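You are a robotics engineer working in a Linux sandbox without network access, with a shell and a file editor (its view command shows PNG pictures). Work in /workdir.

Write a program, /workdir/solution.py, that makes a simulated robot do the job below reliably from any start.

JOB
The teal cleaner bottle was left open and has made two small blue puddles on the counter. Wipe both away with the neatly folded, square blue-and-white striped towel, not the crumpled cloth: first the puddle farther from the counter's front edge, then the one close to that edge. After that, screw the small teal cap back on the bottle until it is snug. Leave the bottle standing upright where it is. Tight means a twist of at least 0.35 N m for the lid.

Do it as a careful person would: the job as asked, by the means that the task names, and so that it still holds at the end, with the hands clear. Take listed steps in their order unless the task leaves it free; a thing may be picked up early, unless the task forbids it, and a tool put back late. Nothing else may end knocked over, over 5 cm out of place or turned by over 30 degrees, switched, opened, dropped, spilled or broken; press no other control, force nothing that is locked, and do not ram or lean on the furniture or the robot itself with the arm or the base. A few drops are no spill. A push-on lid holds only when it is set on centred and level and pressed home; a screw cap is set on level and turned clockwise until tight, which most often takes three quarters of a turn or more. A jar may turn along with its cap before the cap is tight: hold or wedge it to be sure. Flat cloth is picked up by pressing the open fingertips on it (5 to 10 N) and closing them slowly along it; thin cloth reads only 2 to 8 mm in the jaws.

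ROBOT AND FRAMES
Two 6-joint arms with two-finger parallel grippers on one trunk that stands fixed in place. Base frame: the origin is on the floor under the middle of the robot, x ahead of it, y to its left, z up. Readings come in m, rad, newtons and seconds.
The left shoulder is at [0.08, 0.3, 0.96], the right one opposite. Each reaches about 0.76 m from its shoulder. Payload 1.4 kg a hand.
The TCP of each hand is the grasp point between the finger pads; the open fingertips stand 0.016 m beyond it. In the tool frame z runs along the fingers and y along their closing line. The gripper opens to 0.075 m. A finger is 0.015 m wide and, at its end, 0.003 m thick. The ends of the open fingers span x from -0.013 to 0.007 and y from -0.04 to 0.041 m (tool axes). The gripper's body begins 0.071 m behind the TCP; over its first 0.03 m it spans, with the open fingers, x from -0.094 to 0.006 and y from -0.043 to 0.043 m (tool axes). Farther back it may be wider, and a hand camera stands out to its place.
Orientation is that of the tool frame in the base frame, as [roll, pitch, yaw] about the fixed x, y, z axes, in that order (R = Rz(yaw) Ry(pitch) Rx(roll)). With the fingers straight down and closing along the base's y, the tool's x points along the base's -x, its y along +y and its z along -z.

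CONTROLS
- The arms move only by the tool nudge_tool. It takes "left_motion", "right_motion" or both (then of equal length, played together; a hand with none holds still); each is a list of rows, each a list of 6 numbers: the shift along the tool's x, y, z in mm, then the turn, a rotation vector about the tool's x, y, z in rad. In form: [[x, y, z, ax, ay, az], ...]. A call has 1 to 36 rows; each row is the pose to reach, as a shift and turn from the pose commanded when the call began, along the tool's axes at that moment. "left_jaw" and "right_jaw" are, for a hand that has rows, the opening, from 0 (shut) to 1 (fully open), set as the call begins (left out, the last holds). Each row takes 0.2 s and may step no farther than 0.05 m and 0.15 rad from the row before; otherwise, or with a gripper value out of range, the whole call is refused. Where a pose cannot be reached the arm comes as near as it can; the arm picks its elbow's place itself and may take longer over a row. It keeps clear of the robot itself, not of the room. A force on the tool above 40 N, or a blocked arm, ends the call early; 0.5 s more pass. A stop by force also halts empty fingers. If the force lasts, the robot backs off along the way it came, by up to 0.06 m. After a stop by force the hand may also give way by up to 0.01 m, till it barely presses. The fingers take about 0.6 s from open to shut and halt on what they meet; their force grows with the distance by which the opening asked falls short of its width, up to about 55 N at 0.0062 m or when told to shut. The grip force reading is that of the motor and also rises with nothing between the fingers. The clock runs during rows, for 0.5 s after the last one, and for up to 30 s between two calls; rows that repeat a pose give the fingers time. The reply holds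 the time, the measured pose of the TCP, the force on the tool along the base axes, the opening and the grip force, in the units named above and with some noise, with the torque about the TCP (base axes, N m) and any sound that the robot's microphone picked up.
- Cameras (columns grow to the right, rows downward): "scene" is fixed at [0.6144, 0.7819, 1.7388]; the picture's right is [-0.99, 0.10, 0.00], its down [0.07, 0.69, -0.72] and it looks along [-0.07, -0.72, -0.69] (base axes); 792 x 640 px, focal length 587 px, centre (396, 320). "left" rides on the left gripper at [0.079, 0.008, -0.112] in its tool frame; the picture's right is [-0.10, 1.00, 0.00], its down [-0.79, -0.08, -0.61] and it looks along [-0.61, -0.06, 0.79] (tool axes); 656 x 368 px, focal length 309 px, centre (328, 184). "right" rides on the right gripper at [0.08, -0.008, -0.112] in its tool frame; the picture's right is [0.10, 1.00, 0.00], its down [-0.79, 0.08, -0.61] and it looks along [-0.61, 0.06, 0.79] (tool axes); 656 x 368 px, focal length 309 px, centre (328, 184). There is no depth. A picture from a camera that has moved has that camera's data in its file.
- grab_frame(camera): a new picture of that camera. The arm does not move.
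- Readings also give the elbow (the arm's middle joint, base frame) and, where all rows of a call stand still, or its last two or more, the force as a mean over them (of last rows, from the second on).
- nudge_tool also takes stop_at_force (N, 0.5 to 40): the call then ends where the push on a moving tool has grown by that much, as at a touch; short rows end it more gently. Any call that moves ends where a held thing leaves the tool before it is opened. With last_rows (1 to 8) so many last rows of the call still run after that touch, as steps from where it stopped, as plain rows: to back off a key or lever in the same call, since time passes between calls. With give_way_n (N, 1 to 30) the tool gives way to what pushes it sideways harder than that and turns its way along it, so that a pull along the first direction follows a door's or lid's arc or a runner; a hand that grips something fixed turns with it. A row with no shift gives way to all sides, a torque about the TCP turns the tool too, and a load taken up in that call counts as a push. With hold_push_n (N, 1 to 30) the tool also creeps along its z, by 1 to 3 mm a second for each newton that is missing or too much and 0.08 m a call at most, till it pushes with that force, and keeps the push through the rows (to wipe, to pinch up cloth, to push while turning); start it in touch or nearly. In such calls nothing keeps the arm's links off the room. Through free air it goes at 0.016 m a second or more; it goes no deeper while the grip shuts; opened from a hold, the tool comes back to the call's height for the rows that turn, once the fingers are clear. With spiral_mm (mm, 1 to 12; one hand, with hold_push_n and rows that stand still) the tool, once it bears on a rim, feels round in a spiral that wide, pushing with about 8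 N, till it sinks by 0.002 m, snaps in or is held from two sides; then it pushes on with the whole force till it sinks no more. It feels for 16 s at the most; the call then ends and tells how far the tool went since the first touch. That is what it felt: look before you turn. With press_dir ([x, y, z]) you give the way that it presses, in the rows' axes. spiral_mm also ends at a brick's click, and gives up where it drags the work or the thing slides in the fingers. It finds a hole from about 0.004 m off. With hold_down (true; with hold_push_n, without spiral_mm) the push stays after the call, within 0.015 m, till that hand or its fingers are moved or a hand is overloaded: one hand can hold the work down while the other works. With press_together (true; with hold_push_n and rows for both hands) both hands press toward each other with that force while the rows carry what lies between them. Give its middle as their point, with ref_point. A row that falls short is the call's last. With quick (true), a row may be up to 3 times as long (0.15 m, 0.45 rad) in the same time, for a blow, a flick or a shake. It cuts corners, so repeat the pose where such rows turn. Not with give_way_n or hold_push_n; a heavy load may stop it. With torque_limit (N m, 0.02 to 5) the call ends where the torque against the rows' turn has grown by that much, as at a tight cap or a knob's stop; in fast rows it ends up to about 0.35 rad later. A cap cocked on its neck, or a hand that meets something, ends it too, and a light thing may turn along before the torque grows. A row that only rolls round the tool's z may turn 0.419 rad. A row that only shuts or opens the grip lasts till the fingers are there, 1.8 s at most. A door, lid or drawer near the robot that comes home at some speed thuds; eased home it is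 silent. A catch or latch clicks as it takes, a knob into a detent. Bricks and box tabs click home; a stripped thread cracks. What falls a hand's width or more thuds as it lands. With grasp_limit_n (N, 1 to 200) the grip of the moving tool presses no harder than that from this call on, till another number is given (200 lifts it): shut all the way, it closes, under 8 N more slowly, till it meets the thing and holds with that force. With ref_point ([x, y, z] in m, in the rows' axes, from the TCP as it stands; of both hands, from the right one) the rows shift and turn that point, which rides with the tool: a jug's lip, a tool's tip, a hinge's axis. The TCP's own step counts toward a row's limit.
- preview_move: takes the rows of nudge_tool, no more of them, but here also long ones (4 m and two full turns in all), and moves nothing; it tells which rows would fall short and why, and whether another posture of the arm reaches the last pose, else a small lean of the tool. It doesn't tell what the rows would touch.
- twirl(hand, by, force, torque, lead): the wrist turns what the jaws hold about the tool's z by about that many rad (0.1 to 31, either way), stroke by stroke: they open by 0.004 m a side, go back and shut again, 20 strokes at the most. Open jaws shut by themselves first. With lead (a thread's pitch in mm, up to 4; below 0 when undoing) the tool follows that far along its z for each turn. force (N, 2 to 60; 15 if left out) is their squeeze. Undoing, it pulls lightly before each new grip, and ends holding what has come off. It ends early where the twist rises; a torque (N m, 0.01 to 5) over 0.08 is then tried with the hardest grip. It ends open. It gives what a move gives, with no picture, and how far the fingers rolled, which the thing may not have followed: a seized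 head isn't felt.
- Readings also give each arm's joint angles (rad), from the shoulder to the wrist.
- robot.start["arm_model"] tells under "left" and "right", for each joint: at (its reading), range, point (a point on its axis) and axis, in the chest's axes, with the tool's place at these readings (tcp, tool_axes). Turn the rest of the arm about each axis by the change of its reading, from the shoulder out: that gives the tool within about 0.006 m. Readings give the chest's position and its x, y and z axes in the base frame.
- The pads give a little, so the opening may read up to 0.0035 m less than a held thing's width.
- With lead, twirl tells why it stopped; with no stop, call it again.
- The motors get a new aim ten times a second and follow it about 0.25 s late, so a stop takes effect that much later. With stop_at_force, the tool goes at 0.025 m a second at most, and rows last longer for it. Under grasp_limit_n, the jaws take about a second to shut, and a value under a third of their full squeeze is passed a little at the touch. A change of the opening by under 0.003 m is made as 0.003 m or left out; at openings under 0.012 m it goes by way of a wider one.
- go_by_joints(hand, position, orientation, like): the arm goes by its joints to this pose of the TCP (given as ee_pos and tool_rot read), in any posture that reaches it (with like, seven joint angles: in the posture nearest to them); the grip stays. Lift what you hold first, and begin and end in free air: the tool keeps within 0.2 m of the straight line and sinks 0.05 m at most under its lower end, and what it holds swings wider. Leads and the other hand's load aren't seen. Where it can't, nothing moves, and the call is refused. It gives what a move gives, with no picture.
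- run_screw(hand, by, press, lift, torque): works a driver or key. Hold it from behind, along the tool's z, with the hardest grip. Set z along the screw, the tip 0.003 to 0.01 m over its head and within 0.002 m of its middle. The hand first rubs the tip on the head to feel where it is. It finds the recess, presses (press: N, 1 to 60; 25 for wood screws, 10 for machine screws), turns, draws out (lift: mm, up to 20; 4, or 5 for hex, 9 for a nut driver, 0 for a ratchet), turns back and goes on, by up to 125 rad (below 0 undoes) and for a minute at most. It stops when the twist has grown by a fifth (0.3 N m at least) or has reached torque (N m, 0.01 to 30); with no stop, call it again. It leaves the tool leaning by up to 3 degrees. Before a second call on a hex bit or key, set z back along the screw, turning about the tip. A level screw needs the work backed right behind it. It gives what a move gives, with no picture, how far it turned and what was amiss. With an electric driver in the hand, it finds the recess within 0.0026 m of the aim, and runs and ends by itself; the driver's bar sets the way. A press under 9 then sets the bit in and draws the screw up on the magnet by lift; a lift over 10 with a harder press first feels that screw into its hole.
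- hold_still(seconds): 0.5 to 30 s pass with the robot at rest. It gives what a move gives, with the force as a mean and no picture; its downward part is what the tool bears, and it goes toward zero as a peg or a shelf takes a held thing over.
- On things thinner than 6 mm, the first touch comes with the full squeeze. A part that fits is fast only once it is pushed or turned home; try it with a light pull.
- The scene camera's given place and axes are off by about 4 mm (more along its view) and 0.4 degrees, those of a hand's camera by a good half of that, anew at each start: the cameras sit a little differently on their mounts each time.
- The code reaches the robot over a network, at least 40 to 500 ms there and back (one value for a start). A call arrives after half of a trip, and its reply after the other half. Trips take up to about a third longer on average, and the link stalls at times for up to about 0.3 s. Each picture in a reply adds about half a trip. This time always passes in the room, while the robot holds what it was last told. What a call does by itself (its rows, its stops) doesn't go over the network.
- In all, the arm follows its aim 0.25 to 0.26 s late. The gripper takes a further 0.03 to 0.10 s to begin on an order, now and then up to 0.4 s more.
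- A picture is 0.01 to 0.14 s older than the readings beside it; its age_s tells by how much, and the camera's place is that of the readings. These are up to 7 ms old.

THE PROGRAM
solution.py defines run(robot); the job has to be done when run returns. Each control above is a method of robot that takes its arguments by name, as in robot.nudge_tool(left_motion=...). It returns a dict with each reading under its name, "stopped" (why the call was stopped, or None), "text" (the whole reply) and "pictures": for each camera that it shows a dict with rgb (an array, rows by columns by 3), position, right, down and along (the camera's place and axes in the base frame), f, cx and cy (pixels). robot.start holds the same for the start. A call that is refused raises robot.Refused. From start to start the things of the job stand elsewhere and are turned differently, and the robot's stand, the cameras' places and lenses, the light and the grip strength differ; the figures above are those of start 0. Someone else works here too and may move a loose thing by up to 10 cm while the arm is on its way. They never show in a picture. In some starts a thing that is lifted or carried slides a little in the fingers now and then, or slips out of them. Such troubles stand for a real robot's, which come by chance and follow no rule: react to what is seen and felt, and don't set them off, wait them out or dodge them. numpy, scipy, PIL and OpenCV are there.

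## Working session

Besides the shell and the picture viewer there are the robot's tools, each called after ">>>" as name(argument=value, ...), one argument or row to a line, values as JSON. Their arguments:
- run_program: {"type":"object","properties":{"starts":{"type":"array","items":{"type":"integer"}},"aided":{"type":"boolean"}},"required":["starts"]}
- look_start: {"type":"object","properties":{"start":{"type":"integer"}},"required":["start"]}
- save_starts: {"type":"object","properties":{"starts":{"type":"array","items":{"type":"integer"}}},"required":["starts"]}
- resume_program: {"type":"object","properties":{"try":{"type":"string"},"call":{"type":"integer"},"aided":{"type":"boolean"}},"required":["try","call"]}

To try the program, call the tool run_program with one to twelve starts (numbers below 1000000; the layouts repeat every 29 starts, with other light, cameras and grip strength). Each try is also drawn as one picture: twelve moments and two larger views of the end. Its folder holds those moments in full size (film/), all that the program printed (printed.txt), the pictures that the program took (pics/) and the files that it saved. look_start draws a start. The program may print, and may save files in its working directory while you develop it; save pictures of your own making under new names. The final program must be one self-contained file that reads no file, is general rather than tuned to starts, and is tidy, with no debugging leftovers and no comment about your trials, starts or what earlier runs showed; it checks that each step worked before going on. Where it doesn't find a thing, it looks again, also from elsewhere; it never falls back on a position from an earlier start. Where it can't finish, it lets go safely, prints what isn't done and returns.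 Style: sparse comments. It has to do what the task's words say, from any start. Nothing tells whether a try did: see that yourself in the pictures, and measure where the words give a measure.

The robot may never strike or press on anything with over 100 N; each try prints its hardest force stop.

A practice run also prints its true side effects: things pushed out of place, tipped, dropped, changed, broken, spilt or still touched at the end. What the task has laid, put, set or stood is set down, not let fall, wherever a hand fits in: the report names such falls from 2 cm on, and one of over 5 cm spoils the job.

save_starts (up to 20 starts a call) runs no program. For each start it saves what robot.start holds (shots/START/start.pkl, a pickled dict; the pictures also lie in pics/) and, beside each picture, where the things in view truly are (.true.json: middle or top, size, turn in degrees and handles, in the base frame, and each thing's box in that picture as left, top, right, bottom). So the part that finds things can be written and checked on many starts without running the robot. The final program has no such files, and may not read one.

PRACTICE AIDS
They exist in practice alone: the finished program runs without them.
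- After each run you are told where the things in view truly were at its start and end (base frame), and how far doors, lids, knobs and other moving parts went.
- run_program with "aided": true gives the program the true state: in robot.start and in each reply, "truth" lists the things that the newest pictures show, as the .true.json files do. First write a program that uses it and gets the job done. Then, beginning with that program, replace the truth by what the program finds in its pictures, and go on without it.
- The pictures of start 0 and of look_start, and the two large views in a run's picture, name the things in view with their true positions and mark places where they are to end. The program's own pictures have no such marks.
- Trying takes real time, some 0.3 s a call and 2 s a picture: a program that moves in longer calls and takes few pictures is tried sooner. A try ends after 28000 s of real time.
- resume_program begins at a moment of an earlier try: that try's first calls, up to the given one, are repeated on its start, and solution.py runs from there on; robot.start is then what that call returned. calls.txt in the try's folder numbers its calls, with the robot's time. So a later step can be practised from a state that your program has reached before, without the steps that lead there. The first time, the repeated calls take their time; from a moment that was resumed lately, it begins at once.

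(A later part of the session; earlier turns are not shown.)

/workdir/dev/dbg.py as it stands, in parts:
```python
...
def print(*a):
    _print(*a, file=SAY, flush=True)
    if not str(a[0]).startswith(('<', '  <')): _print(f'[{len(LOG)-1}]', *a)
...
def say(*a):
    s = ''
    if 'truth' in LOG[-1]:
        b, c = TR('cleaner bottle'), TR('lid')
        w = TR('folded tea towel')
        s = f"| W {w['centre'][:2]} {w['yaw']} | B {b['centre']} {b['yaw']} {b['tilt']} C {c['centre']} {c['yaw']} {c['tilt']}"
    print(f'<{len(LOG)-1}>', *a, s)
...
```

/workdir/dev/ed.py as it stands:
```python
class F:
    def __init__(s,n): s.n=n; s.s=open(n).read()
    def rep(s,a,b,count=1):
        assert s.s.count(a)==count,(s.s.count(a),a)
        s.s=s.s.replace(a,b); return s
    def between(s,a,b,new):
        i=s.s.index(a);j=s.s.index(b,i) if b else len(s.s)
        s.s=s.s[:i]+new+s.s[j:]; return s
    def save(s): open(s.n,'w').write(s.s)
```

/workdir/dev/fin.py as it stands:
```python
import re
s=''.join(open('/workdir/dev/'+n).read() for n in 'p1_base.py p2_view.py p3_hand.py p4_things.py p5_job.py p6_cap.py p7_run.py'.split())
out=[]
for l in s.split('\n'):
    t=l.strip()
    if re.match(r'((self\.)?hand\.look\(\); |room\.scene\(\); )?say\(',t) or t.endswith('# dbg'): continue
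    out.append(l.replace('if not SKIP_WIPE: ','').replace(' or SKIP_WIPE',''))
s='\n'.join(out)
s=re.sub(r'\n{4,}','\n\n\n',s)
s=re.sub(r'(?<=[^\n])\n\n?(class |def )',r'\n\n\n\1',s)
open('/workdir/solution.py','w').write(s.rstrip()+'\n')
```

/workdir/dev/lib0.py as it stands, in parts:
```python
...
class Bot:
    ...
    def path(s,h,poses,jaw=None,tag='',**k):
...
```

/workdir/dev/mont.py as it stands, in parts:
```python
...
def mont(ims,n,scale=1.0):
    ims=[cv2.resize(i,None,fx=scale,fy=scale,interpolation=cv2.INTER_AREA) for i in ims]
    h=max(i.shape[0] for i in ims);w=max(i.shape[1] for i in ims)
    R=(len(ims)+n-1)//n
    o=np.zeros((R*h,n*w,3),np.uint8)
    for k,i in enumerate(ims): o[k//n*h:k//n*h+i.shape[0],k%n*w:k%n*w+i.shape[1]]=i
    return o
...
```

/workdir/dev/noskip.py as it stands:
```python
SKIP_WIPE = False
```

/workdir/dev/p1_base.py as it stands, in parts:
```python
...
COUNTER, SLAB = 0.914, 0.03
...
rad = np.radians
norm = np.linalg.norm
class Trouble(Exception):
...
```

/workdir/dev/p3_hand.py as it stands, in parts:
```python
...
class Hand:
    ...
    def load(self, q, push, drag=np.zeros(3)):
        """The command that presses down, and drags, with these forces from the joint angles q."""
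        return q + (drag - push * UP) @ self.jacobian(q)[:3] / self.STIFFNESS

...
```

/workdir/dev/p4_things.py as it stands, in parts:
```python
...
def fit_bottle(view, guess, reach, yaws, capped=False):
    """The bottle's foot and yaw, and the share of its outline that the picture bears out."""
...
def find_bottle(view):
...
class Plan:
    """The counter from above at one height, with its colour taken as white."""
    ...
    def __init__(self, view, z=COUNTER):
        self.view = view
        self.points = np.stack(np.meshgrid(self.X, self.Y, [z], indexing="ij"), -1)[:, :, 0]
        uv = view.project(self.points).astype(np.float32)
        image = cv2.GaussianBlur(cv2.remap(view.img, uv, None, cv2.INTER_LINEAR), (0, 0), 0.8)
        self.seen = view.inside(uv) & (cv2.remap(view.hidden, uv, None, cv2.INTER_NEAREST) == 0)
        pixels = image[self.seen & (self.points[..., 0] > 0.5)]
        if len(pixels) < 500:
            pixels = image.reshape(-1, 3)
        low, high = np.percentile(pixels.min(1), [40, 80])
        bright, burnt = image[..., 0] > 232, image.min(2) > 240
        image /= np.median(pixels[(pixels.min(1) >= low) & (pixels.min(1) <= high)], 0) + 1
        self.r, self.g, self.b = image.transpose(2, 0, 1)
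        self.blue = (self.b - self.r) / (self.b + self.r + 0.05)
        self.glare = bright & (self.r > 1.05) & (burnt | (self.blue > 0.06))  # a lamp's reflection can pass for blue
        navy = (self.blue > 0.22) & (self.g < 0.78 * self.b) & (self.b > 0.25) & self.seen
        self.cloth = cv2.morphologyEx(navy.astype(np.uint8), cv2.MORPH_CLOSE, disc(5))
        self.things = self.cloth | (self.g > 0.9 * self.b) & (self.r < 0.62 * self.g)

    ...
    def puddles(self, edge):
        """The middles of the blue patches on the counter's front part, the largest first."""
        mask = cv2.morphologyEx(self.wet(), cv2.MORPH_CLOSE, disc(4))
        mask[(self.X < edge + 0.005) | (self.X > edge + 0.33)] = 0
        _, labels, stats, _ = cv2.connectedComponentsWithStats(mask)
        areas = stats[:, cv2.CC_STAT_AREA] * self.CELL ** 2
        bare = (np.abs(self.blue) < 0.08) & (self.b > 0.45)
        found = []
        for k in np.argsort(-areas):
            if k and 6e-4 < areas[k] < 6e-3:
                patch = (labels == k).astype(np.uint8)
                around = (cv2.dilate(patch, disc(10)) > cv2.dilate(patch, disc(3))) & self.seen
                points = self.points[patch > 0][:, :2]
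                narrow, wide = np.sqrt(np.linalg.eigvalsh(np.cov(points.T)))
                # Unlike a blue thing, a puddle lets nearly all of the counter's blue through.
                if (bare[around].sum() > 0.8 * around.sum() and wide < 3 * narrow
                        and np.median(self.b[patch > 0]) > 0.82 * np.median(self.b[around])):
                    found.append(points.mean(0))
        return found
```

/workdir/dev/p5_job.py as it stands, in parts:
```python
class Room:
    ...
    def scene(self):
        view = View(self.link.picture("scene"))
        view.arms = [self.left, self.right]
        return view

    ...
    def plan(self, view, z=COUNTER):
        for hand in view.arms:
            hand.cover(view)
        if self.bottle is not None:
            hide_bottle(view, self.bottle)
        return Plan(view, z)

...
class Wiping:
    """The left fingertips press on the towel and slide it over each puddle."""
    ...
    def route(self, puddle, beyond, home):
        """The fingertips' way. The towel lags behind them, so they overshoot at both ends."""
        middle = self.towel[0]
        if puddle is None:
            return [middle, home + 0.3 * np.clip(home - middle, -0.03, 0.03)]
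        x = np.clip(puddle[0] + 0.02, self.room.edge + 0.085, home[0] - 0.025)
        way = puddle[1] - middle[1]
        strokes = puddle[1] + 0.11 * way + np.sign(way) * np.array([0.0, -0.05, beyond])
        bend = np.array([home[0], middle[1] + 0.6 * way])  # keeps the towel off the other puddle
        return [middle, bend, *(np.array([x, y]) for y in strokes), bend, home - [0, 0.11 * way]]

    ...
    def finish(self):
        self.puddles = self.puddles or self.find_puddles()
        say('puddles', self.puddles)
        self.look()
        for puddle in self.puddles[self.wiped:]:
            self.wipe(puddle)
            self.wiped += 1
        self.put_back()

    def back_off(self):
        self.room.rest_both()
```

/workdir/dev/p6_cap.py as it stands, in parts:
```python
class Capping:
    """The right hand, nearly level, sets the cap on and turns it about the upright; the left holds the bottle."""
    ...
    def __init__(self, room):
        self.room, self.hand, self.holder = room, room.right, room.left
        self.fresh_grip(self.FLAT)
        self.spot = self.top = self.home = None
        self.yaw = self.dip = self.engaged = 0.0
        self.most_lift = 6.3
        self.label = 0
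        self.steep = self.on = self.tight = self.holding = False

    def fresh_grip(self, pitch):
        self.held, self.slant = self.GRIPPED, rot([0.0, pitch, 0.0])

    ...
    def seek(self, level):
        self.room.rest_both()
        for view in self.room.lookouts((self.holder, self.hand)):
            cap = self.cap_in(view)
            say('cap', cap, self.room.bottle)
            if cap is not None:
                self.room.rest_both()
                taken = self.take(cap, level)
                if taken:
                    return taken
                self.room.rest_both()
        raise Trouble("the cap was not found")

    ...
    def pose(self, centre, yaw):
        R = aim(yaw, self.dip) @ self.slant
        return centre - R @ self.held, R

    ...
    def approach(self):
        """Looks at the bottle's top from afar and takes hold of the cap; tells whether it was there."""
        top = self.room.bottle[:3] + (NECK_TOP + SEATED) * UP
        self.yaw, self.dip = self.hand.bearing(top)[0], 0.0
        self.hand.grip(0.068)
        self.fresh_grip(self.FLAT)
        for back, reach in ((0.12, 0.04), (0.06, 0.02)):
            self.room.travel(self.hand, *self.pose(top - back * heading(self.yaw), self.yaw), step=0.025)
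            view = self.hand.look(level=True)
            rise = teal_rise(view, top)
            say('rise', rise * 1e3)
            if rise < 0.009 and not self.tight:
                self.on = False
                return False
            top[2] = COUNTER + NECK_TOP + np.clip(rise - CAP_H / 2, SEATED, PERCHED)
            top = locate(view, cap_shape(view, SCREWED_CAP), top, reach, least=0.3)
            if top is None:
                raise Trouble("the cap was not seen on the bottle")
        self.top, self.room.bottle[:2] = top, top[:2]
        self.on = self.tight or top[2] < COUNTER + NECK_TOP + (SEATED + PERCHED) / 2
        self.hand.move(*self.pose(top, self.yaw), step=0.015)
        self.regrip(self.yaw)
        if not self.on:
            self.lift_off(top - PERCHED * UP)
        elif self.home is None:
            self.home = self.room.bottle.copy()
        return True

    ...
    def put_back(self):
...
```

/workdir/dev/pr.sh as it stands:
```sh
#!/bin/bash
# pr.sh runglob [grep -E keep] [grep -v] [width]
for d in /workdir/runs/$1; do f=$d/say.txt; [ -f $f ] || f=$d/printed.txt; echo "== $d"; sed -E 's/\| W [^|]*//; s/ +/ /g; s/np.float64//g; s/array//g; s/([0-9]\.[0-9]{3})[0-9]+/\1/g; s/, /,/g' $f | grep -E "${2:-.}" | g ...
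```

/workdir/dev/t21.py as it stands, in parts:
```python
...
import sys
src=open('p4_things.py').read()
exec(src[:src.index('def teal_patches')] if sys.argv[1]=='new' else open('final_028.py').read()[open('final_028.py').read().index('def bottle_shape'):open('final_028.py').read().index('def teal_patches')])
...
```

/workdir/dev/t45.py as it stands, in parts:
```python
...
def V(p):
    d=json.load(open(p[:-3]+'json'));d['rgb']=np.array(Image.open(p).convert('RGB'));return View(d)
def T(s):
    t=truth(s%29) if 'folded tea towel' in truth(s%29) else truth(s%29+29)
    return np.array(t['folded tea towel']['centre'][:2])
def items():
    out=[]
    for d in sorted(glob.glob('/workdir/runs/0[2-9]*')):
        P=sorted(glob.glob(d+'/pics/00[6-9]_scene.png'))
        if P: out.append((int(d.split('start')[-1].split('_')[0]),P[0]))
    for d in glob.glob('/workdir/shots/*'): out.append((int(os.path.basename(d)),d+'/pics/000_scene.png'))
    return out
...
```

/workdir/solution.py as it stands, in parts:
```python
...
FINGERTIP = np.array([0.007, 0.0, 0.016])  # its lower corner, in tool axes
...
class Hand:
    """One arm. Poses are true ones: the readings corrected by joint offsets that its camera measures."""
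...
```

View /workdir/dev/v.png

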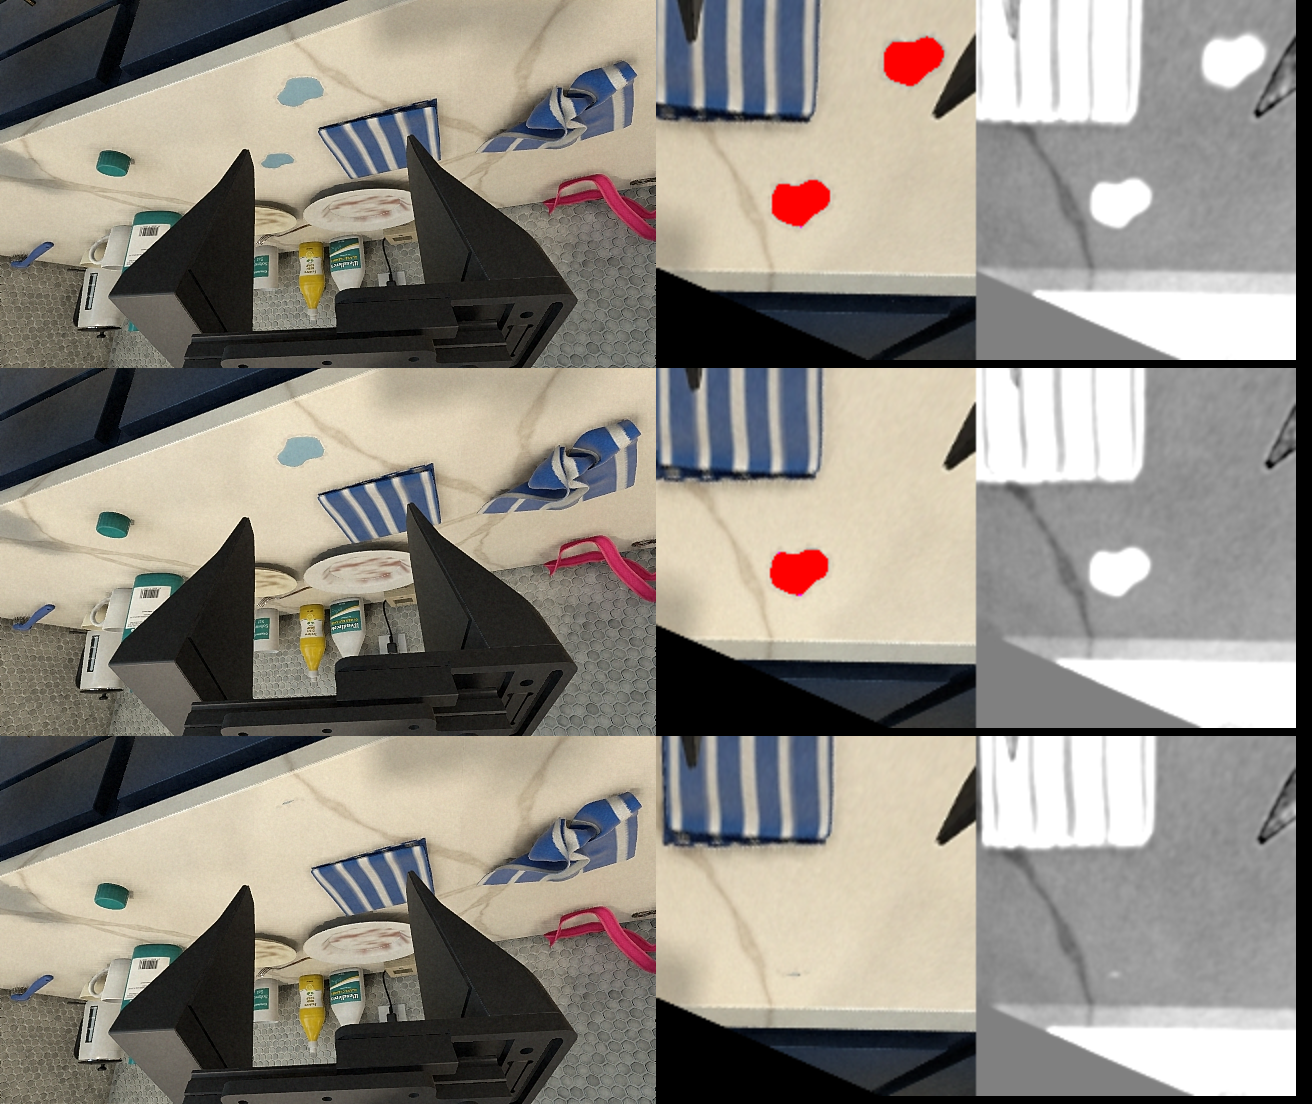

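```bash
cd /workdir/dev; cp p4_things.py p4_058.txt; cp p5_job.py p5_058.txt; cp p6_cap.py p6_058.txt; cat > /tmp/e.py <<'E'
from ed import F
f=F('p4_things.py')
f.rep("        bright, burnt = image[..., 0] > 232, image.min(2) > 240\n","        burnt = image.min(2) > 240\n")
f.rep("self.glare = bright & (self.r > 1.05) & (burnt | (self.blue > 0.06))  # a lamp","self.glare = (self.r > 1.05) & (burnt | (self.blue > 0.06))  # a lamp")
f.rep('''                # Unlike a blue thing, a puddle lets nearly all of the counter's blue through.
                if (bare[around].sum() > 0.8 * around.sum() and wide < 3 * narrow
                        and np.median(self.b[patch > 0]) > 0.82 * np.median(self.b[around])):
''','''                red, blue = (np.median(layer[patch > 0]) / np.median(layer[around]) for layer in (self.r, self.b))
                # Unlike a blue thing or a reflection, a puddle dims the counter's red and lets its blue through.
                if bare[around].sum() > 0.8 * around.sum() and wide < 3 * narrow and red < 0.85 and blue > 0.82:
''')
f.save()
f=F('p5_job.py')
f.rep("np.clip(puddle[0] + 0.02,","np.clip(puddle[0] + 0.01,")
f.rep('''            self.wiped += 1
        self.put_back()
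''','''            self.wiped += 1
        overlooked = self.room.plan(self.room.scene()).puddles(self.room.edge)
        if overlooked:
            self.puddles[1], self.wiped = overlooked[0], 1
            raise Trouble("there is still a puddle on the counter")
        self.put_back()
''')
f.save()
E
PYTHONPATH=. python3 /tmp/e.py; cat > t47.py <<'E'
from t45 import *
import re
def job(a):
    s,p,kind=a;w=T(s);P=Plan(V(p));edge=w[0]-0.2235
    true=[w+[-0.02,-0.165],w+[-0.15,-0.065]];found=P.puddles(edge)
    return p,kind,[min([norm(f-t) for f in found]+[1]) for t in true],[f for f in found if min(norm(f-t) for t in true)>0.04]
I=[(s,p,'start') for s,p in items()]
for d in sorted(glob.glob('/workdir/runs/0[2-9]*')):
    if not os.path.exists(d+'/printed.txt') or 'Both puddles' not in open(d+'/printed.txt').read(): continue
    P=[p for p in sorted(glob.glob(d+'/pics/*.png'))];k=next((i for i,p in enumerate(P) if i>3 and p.endswith('right.png')),None)
    S=[p for p in P[:k] if p.endswith('scene.png')]
    if k and len(S)>8: I.append((int(d.split('start')[-1].split('_')[0]),S[-1],'after'))
R=Pool(2).map(job,I)
for kind in ('start','after'):
    Q=[r for r in R if r[1]==kind];E=np.array([r[2] for r in Q])
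    print(kind,len(Q),'found',(E<0.04).sum(0),'false',[(r[0],r[3]) for r in Q if r[3]])
    if kind=='start':
        print([ (r[0][9:30],np.round(r[2],3)) for r in Q if max(r[2])>0.04 and 'runs' in r[0]]);print(np.percentile(E[E<0.04],[50,90,99,100]))
    else: print([r[0] for r in Q if min(r[2])<0.04])
E
python3 t47.py
```

```text
start 532 found [510 498] false []
[('runs/023_start31/pics', array([0.004, 0.16 ])), ('runs/027_start12/pics', array([0.19 , 0.027])), ('runs/027_start31/pics', array([0.004, 0.16 ])), ('runs/027_start87/pics', array([0.163, 0.01 ])), ('runs/030_start87/pics', array([0.163, 0.01 ])), ('runs/041_start100/pic', array([0.144, 0.023])), ('runs/041_start12/pics', array([0.19 , 0.027])), ('runs/042_start3095/pi', array([0.013, 0.176])), ('runs/046_start100/pic', array([0.144, 0.023])), ('runs/047_start100/pic', array([0.144, 0.023])), ('runs/048_start100/pic', array([0.144, 0.023])), ('runs/049_start4205/pi', array([0.005, 0.169])), ('runs/050_start4205/pi', array([0.005, 0.169])), ('runs/052_start6031/pi', array([0.163, 0.002])), ('runs/055_start3095/pi', array([0.013, 0.176])), ('runs/056_start12/pics', array([0.19 , 0.027])), ('runs/056_start3095/pi', array([0.013, 0.176])), ('runs/057_start12/pics', array([0.19 , 0.027])), ('runs/057_start3095/pi', array([0.013, 0.176]))]
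[0.0091 0.0167 0.0249 0.0282]
after 163 found [1 0] false []
['/workdir/runs/058_start7767/pics/061_scene.png']
```

```bash
cd /workdir/dev; cat > t48.py <<'E'
from t45 import *
D='/workdir/runs/058_start7767/pics/';ims=[]
for n in ('159','229','234','241','275'):
    v=V(D+n+'_scene.png');print(n,find_bottle(v))
    for g in ([.585,-.185],[.55,-.17]): print('   ',fit_bottle(v,np.r_[g,COUNTER],0.035,rad(-50)+np.arange(-1.5,1.51,.3),True))
    ims.append(cv2.resize(v.rgb[300:640,100:440],None,fx=1.3,fy=1.3))
for n in ('167','192','208','232','280','283'):
    d=json.load(open(D+n+'_right.json'));print(n,np.round(d['position'],3),np.round(d['along'],2))
Image.fromarray(mont(ims[:3],3)).save('v.png')
E
python3 t48.py; sed -n '186,202p' /workdir/runs/058_start7767/calls.txt
```

```text
159 [ 0.5735 -0.1609  0.9254  0.0387]
    (array([ 0.5741, -0.1656,  0.8988, -0.8707]), np.float64(0.4246575342465753))
    (array([ 0.5737, -0.1655,  0.8982, -0.8687]), np.float64(0.4305555555555556))
229 [ 0.5834 -0.1878  0.9106  1.9216]
    (array([ 0.5782, -0.187 ,  0.8972, -1.2705]), np.float64(0.7222222222222222))
    (array([ 0.5786, -0.187 ,  0.8984, -1.2566]), np.float64(0.7605633802816901))
234 [ 0.5839 -0.1878  0.9114  1.9282]
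    (array([ 0.5784, -0.187 ,  0.8977, -1.2706]), np.float64(0.726027397260274))
    (array([ 0.5784, -0.187 ,  0.897 , -1.2873]), np.float64(0.7297297297297297))
241 [ 0.5844 -0.1878  0.9128  1.9352]
    (array([ 0.5787, -0.1871,  0.8973, -1.2774]), np.float64(0.7464788732394366))
    (array([ 0.5797, -0.1872,  0.8998, -1.2657]), np.float64(0.7534246575342466))
275 [ 0.583  -0.1877  0.9102  1.9268]
    (array([ 0.5787, -0.187 ,  0.8978, -1.2781]), np.float64(0.7534246575342466))
    (array([ 0.5784, -0.187 ,  0.8974, -1.2758]), np.float64(0.7027027027027027))
167 [ 0.532 -0.267  1.08 ] [0.47 0.72 0.5 ]
192 [ 0.533 -0.263  1.079] [0.47 0.73 0.5 ]
208 [ 0.534 -0.263  1.081] [0.47 0.73 0.5 ]
232 [ 0.339 -0.246  1.074] [0.86 0.22 0.46]
280 [ 0.432 -0.228  1.072] [0.87 0.22 0.45]
283 [ 0.489 -0.219  1.075] [0.86 0.21 0.47]
186 338.9 s nudge_tool
187 340.6 s nudge_tool
188 342.7 s nudge_tool
189 345.3 s nudge_tool
190 346.6 s nudge_tool
191 348.6 s nudge_tool
192 350.8 s nudge_tool
193 355.3 s nudge_tool
194 359.2 s nudge_tool
195 360.3 s go_by_joints
196 360.6 s grab_frame
197 363.2 s nudge_tool
198 367.1 s nudge_tool
199 367.4 s grab_frame
200 371.5 s nudge_tool
201 371.8 s grab_frame
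202 374.5 s nudge_tool
```

View /workdir/dev/v.png

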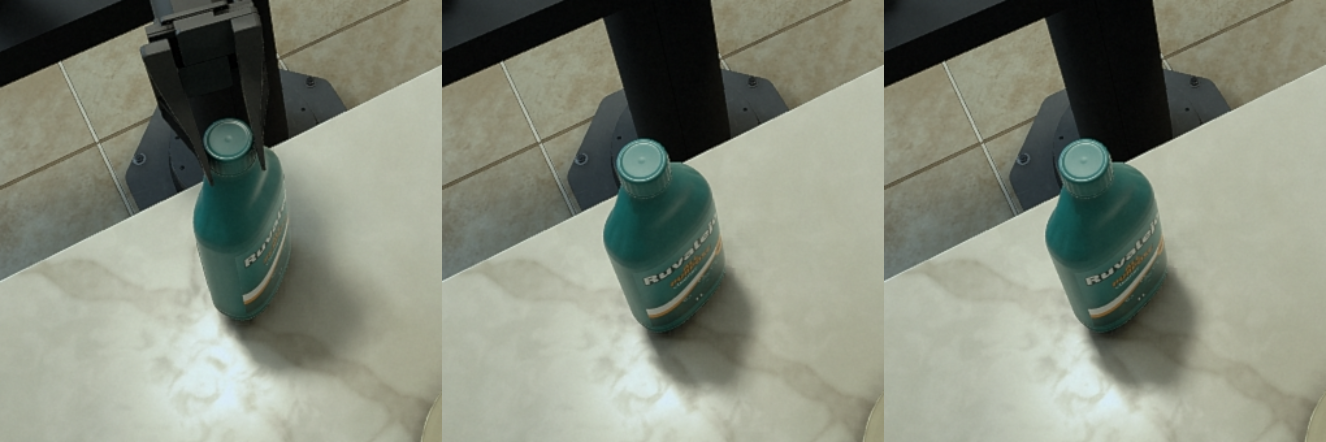

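```bash
cd /workdir/dev; grep -h ' rise ' /workdir/runs/0[2-9]*/say.txt | sed -E 's/\| W [^|]*//' | awk '{print $3, $(NF-2)}' | tr -d '[],' | awk '{printf "%.0f/%s ",$1,$2}'; echo; grep -h 'Trouble' /workdir/runs/0[4-9]*/printed.txt | sed -E 's/^\[[0-9]+\] //' | sort | uniq -c | sort -rn; grep -h -B3 -A1 'hand was stopped while it turned' /workdir/runs/0[2-9]*/say.txt | cut -c1-220 | tail -40
cat > t49.py <<'E'
from t45 import *
D='/workdir/runs/058_start7767/pics/';ims=[]
for n in ('232','278','280'):
    v=V(D+n+'_right.png');im=v.rgb.copy();im[v.tint>0.5]=(255,0,0);ims+=[v.rgb[:200,150:500],im[:200,150:500]]
Image.fromarray(mont(ims,2,2.0)).save('v.png')
E
python3 t49.py
```

```text
23/1.155 18/1.155 23/1.154 22/1.154 3/1.021 3/1.021 3/1.021 3/1.021 18/1.154 21/1.154 26/1.155 26/1.155 21/1.155 22/1.155 13/1.154 22/1.154 29/1.155 29/1.155 22/1.154 23/1.154 28/1.153 23/1.153 29/1.155 22/1.155 35/1.154 28/1.154 35/1.154 28/1.154 35/1.154 28/1.154 35/1.154 28/1.154 35/1.154 28/1.154 44/1.154 25/1.154 44/1.154 25/1.154 18/1.155 20/1.155 25/1.155 23/1.155 24/1.154 21/1.154 24/1.154 21/1.154 39/1.154 26/1.154 34/1.154 24/1.154 33/1.154 24/1.154 13/1.154 18/1.154 13/1.154 18/1.154 23/1.155 24/1.155 24/1.155 23/1.155 21/1.154 20/1.154 24/1.155 27/1.155 17/1.154 21/1.154 25/1.155 23/1.155 19/1.154 22/1.154 15/1.154 18/1.154 
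     12 Trouble: the bottle slipped out of the fingers.
      7 Trouble: the bottle slipped while it was moved.
      4 Trouble: the thread had not caught yet.
      3 Trouble: the bottle is not back in its place.
      3 Trouble: the bottle did not come up with the hand.
      2 Trouble: the right hand cannot reach [ 0.63 -0.05  1.03].
      2 Trouble: the hand was stopped while it turned the cap.
      2 Trouble: the arm was stopped while it moved the bottle.
      1 Trouble: the left hand did not get hold of the bottle.
      1 Trouble: the cap would not go over the neck.
      1 Trouble: the cap was not found.
      1 Trouble: the bottle's move was cut short (stopped in row 3 (right hand): the arm was blocked; the commanded pose is now the measured one).
<246> bottle [ 0.566  -0.1962  0.9127  1.6722] 95.81151905426485 0.6 | W [0.689, 0.292] -90.0 | B [0.551, -0.206, 1.039] -86.0 1 C [0.552, -0.204, 1.154] 53.0 1
<246> back [0.5841 0.3192 0.    ] -0.6532923237984298 | W [0.689, 0.292] -90.0 | B [0.551, -0.206, 1.039] -86.0 1 C [0.552, -0.204, 1.154] 53.0 1
  <247> STOP stopped in row 2 (right hand): the arm was blocked; the commanded pose is now the measured one
Trouble: the hand was stopped while it turned the cap.
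<252> bottle [ 0.5578 -0.2097  0.9016  1.6427] 94.12258272360178 0.5277777777777778 | W [0.689, 0.292] -90.0 | B [0.55, -0.208, 1.038] -86.0 0 C [0.55, -0.208, 1.154] 53.0 0
```

View /workdir/dev/v.png

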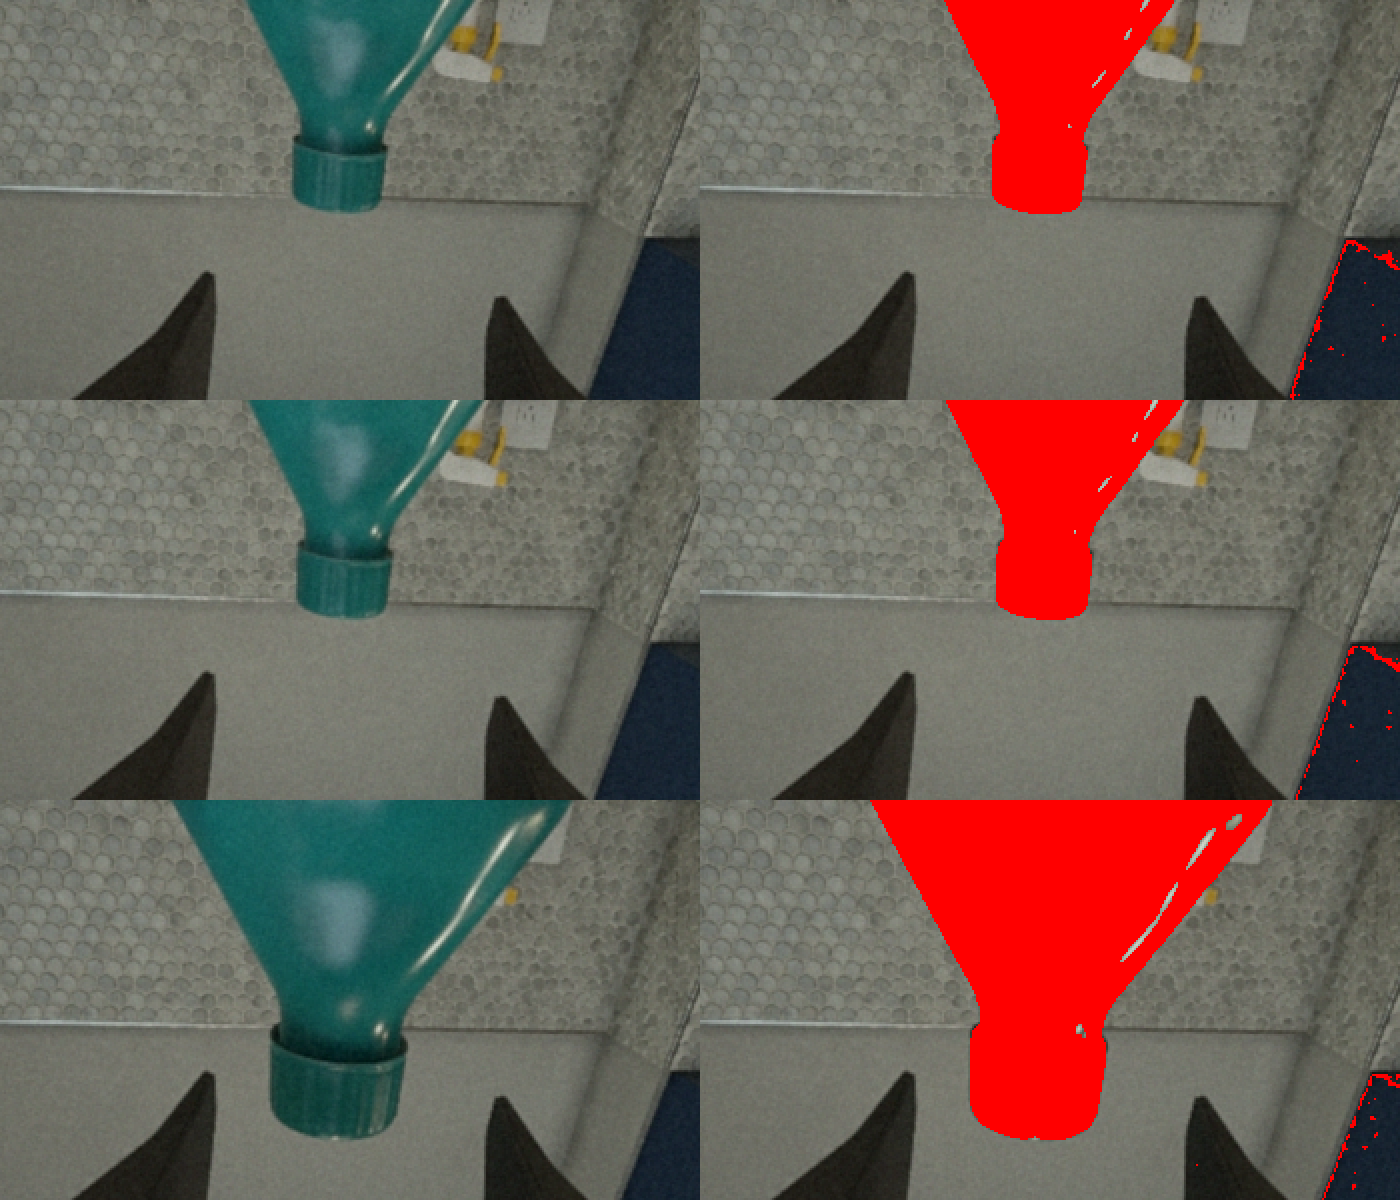

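```bash
cd /workdir/dev; cat > /tmp/e.py <<'E'
from ed import F
f=F('p6_cap.py')
f.rep("self.steep = self.on = self.tight = self.holding = False","self.steep = self.on = self.tight = self.holding = self.not_on_counter = False")
f.rep('''        raise Trouble("the cap was not found")''','''        self.not_on_counter = True
        raise Trouble("the cap was not found")''')
f.rep('''        self.fresh_grip(self.FLAT)
        for back, reach in''','''        self.fresh_grip(self.FLAT)
        expected, self.not_on_counter = self.tight or self.not_on_counter, False
        for back, reach in''')
f.rep("if rise < 0.009 and not self.tight:","if rise < 0.009 and not expected:")
f.save()
E
PYTHONPATH=. python3 /tmp/e.py; ./mk.sh p4_things.py p5_job.py p6_cap.py p7_run.py noskip.py dbg.py
```

```text
(no output)
```

>>> run_program(
  starts=[7767,7138,12,100,3095,7321],
  aided=true,
)

```text
start 7767: the program ran to its end; ended at 443 s after 271 calls; force stops 0; side effects: none; picture: runs/059_start7767/film.png
truly, at the start (base frame, m): folded tea towel middle [0.68, 0.3, 0.922], turned -90.0 degrees; cleaner bottle middle [0.615, -0.218, 1.038], turned -173.0 degrees; lid middle [0.55, -0.08, 0.926], turned -90.0 degrees; utensil drawer middle [0.688, 0.228, 0.727], slid to 0.0 (shut 0.0, open 0.42); towel drawer middle [0.687, -0.44, 0.725], slid to 0.0 (shut 0.0, open 0.42); dish cloth middle [0.702, 0.532, 0.927], its own corners [[0.622, 0.569, 0.915], [0.635, 0.51, 0.916], [0.769, 0.43, 0.915], [0.778, 0.639, 0.915]], 53% lying open
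truly, at the end (base frame, m): folded tea towel middle [0.696, 0.296, 0.922], turned -90.0 degrees; cleaner bottle middle [0.609, -0.216, 1.038], turned -175.0 degrees; lid middle [0.609, -0.216, 1.154], turned 28.0 degrees
truly, parts that move: utensil drawer slides from 0 (shut) to 420 (open) mm: 0 at the start, 0 to 0 on the way, 0 at the end; towel drawer slides from 0 (shut) to 420 (open) mm: 0 at the start, 0 to 0 on the way, 0 at the end
[233] Trouble: the bottle slipped out of the fingers.
[271] Both puddles are wiped and the cap is tight.

start 7138: the program ran to its end; ended at 491 s after 290 calls; force stops 0; side effects: none; picture: runs/059_start7138/film.png
truly, at the start (base frame, m): folded tea towel middle [0.53, 0.25, 0.922], turned -90.0 degrees; cleaner bottle middle [0.617, -0.27, 1.038], turned 69.0 degrees; dish cloth middle [0.552, 0.482, 0.927], its own corners [[0.472, 0.519, 0.915], [0.485, 0.46, 0.916], [0.619, 0.38, 0.915], [0.628, 0.589, 0.915]], 53% lying open; lid middle [0.4, -0.13, 0.926], turned -90.0 degrees; utensil drawer middle [0.538, 0.178, 0.727], slid to 0.0 (shut 0.0, open 0.42); towel drawer middle [0.537, -0.49, 0.725], slid to 0.0 (shut 0.0, open 0.42); mug middle [0.655, -0.43, 0.961], turned -120.0 degrees
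truly, at the end (base frame, m): folded tea towel middle [0.534, 0.248, 0.922], turned -91.0 degrees; cleaner bottle middle [0.608, -0.27, 1.038], turned 64.0 degrees; dish cloth middle [0.552, 0.482, 0.927], its own corners [[0.472, 0.519, 0.915], [0.485, 0.46, 0.916], [0.619, 0.38, 0.915], [0.628, 0.589, 0.915]], 53% lying open; lid middle [0.608, -0.27, 1.154], turned 33.0 degrees; utensil drawer middle [0.538, 0.178, 0.727], slid to 0.0 (shut 0.0, open 0.42); mug middle [0.655, -0.43, 0.961], turned -120.0 degrees
truly, parts that move: utensil drawer slides from 0 (shut) to 420 (open) mm: 0 at the start, 0 to 0 on the way, 0 at the end; towel drawer slides from 0 (shut) to 420 (open) mm: 0 at the start, 0 to 0 on the way, 0 at the end
[290] Both puddles are wiped and the cap is tight.

start 12: the program ran to its end; ended at 368 s after 240 calls; force stops 0; side effects: none; picture: runs/059_start12/film.png
truly, at the start (base frame, m): folded tea towel middle [0.68, 0.3, 0.922], turned -90.0 degrees; cleaner bottle middle [0.627, -0.282, 1.038], turned 148.0 degrees; lid middle [0.55, -0.08, 0.926], turned -90.0 degrees; utensil drawer middle [0.688, 0.228, 0.727], slid to 0.0 (shut 0.0, open 0.42); towel drawer middle [0.687, -0.44, 0.725], slid to 0.0 (shut 0.0, open 0.42); dish cloth middle [0.702, 0.532, 0.927], its own corners [[0.622, 0.569, 0.915], [0.635, 0.51, 0.916], [0.769, 0.43, 0.915], [0.778, 0.639, 0.915]], 53% lying open
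truly, at the end (base frame, m): folded tea towel middle [0.685, 0.308, 0.922], turned -81.0 degrees; cleaner bottle middle [0.624, -0.278, 1.038], turned 149.0 degrees; lid middle [0.624, -0.278, 1.154], turned 36.0 degrees
truly, parts that move: utensil drawer slides from 0 (shut) to 420 (open) mm: 0 at the start, 0 to 0 on the way, 0 at the end; towel drawer slides from 0 (shut) to 420 (open) mm: 0 at the start, 0 to 0 on the way, 0 at the end
[240] Both puddles are wiped and the cap is tight.

start 100: the program ran to its end; ended at 387 s after 251 calls; force stops 0; side effects: none; picture: runs/059_start100/film.png
truly, at the start (base frame, m): folded tea towel middle [0.73, 0.35, 0.922], turned -90.0 degrees; cleaner bottle middle [0.66, -0.236, 1.038], turned -20.0 degrees; lid middle [0.6, -0.03, 0.926], turned -90.0 degrees; utensil drawer middle [0.738, 0.278, 0.727], slid to 0.0 (shut 0.0, open 0.42); towel drawer middle [0.737, -0.39, 0.725], slid to 0.0 (shut 0.0, open 0.42)
truly, at the end (base frame, m): folded tea towel middle [0.729, 0.339, 0.922], turned -91.0 degrees; cleaner bottle middle [0.659, -0.234, 1.038], turned -19.0 degrees; lid middle [0.659, -0.234, 1.154], turned 37.0 degrees
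truly, parts that move: utensil drawer slides from 0 (shut) to 420 (open) mm: 0 at the start, 0 to 0 on the way, 0 at the end; towel drawer slides from 0 (shut) to 420 (open) mm: 0 at the start, 0 to 0 on the way, 0 at the end
[251] Both puddles are wiped and the cap is tight.

start 3095: the program ran to its end; ended at 351 s after 261 calls; force stops 0; side effects: none; picture: runs/059_start3095/film.png
truly, at the start (base frame, m): folded tea towel middle [0.68, 0.3, 0.922], turned -90.0 degrees; cleaner bottle middle [0.624, -0.337, 1.038], turned 128.0 degrees; lid middle [0.55, -0.08, 0.926], turned -90.0 degrees; utensil drawer middle [0.688, 0.228, 0.727], slid to 0.0 (shut 0.0, open 0.42); towel drawer middle [0.687, -0.44, 0.725], slid to 0.0 (shut 0.0, open 0.42); dish cloth middle [0.702, 0.532, 0.927], its own corners [[0.622, 0.569, 0.915], [0.635, 0.51, 0.916], [0.769, 0.43, 0.915], [0.778, 0.639, 0.915]], 53% lying open
truly, at the end (base frame, m): folded tea towel middle [0.683, 0.302, 0.922], turned -88.0 degrees; cleaner bottle middle [0.616, -0.331, 1.038], turned 132.0 degrees; lid middle [0.616, -0.331, 1.154], turned 33.0 degrees
truly, parts that move: utensil drawer slides from 0 (shut) to 420 (open) mm: 0 at the start, 0 to 0 on the way, 0 at the end; towel drawer slides from 0 (shut) to 420 (open) mm: 0 at the start, 0 to 0 on the way, 0 at the end
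[261] Both puddles are wiped and the cap is tight.

start 7321: the program ran to its end; ended at 357 s after 225 calls; force stops 0; side effects: none; picture: runs/059_start7321/film.png
truly, at the start (base frame, m): folded tea towel middle [0.73, 0.35, 0.922], turned -90.0 degrees; cleaner bottle middle [0.66, -0.236, 1.038], turned -20.0 degrees; lid middle [0.6, -0.03, 0.926], turned -90.0 degrees; utensil drawer middle [0.738, 0.278, 0.727], slid to 0.0 (shut 0.0, open 0.42); towel drawer middle [0.737, -0.39, 0.725], slid to 0.0 (shut 0.0, open 0.42)
truly, at the end (base frame, m): folded tea towel middle [0.727, 0.34, 0.922], turned -90.0 degrees; cleaner bottle middle [0.654, -0.232, 1.038], turned -20.0 degrees; lid middle [0.654, -0.232, 1.154], turned 36.0 degrees
truly, parts that move: utensil drawer slides from 0 (shut) to 420 (open) mm: 0 at the start, 0 to 0 on the way, 0 at the end; towel drawer slides from 0 (shut) to 420 (open) mm: 0 at the start, 0 to 0 on the way, 0 at the end
[225] Both puddles are wiped and the cap is tight.
```

```bash
cd /workdir/dev; python3 fin.py; ./pr.sh '059*' 'puddles|wet|Trouble|STOP|rise|FLIP' '' 110 | sed 's/| B.*//'; python3 chk2.py 059 0 6
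```

```text
== /workdir/runs/059_start100
<17> puddles [([0.710,0.182]),([0.59 ,0.264])] 
<39> wet 0.0 0.0 
<57> wet 0.0 0.0 
Both puddles are wiped and the cap is tight.
== /workdir/runs/059_start12
<17> puddles [([0.668,0.130]),([0.514,0.257])] 
<42> wet 0.0 0.0 
<60> wet 0.0 0.0 
Both puddles are wiped and the cap is tight.
== /workdir/runs/059_start3095
<17> puddles [([0.665,0.122]),([0.539,0.217])] 
<40> wet 0.0 0.0 
<58> wet 0.0 0.0 
Both puddles are wiped and the cap is tight.
== /workdir/runs/059_start7138
<7> puddles [([0.509,0.083]),([0.378,0.182])] 
<30> wet 0.0 0.0 
<48> wet 0.0 0.0 
Both puddles are wiped and the cap is tight.
== /workdir/runs/059_start7321
<7> puddles [([0.699 ,0.175]),([0.567,0.275])] 
<30> wet 0.0 0.0 
<48> wet 0.0 0.0 
Both puddles are wiped and the cap is tight.
== /workdir/runs/059_start7767
<7> puddles [([0.660,0.135 ]),([0.529,0.235])] 
<30> wet 0.0 0.0 
<48> wet 0.0 0.0 
Trouble: the bottle slipped out of the fingers.
<240> rise 10.000 
<242> rise 23.0 
Both puddles are wiped and the cap is tight.
```

View /workdir/dev/v.png

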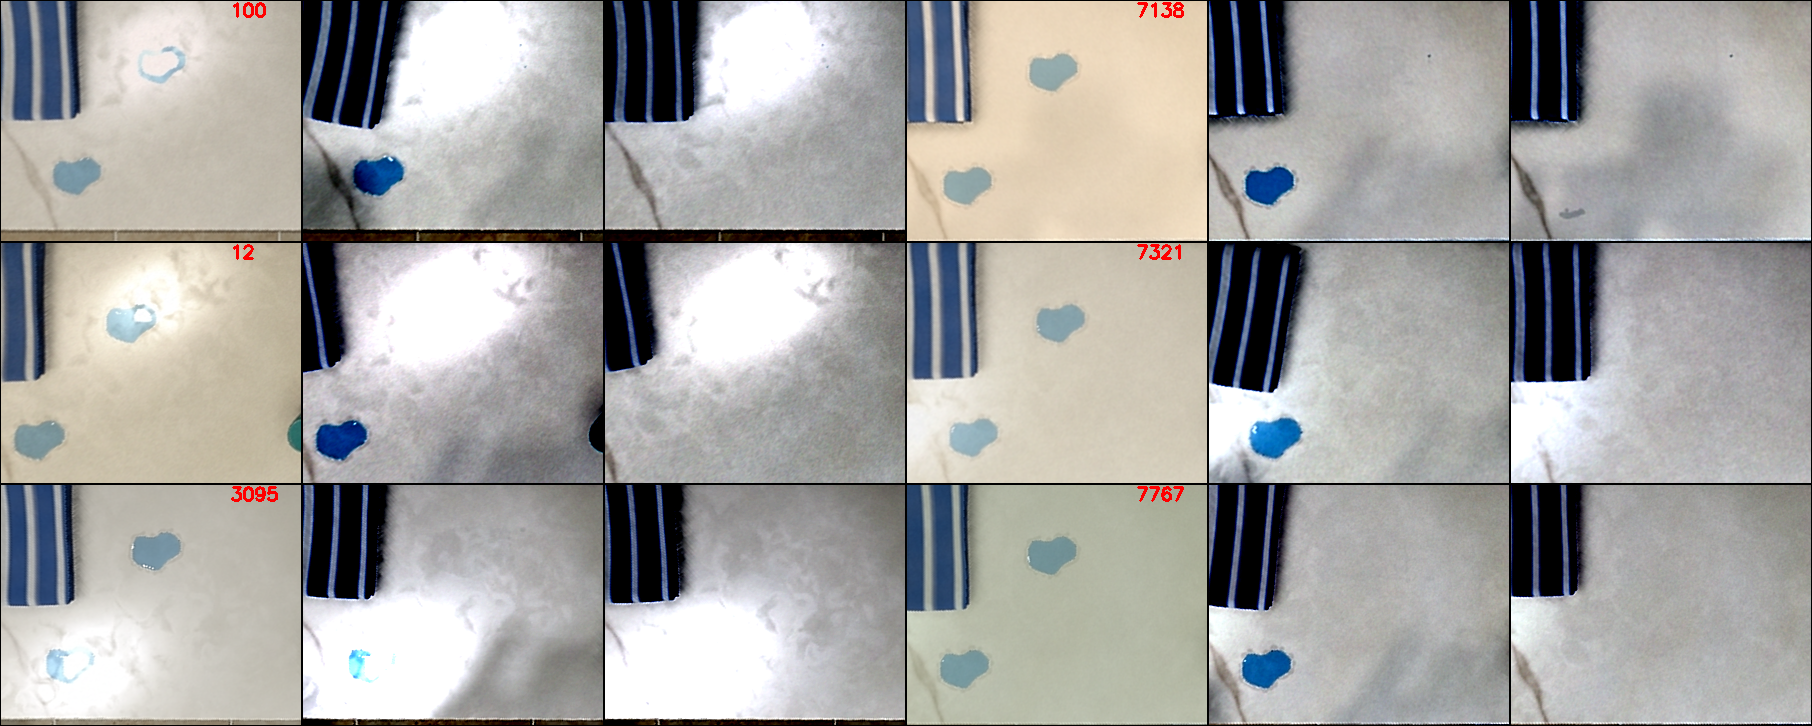

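```bash
cd /workdir/dev; cp ../solution.py final_060.py; cat > inj.py <<'E'
_send = Hand.send
_drag = Wiping.drag
def drag(self, poses, q):
    def send(h, *a, **k):
        r = _send(h, *a, **k)
        self.room.scene(); p, R = h.pose()
        say('drag', (p + R @ FINGERTIP)[:2], round(self.room.edge, 3))
        return r
    if self.wiped == 1: Hand.send = send
    try: return _drag(self, poses, q)
    finally: Hand.send = _send
Wiping.drag = drag
Capping.finish = lambda self: None
E
./mk.sh p4_things.py p5_job.py p6_cap.py p7_run.py noskip.py inj.py dbg.py
```

```text
(no output)
```

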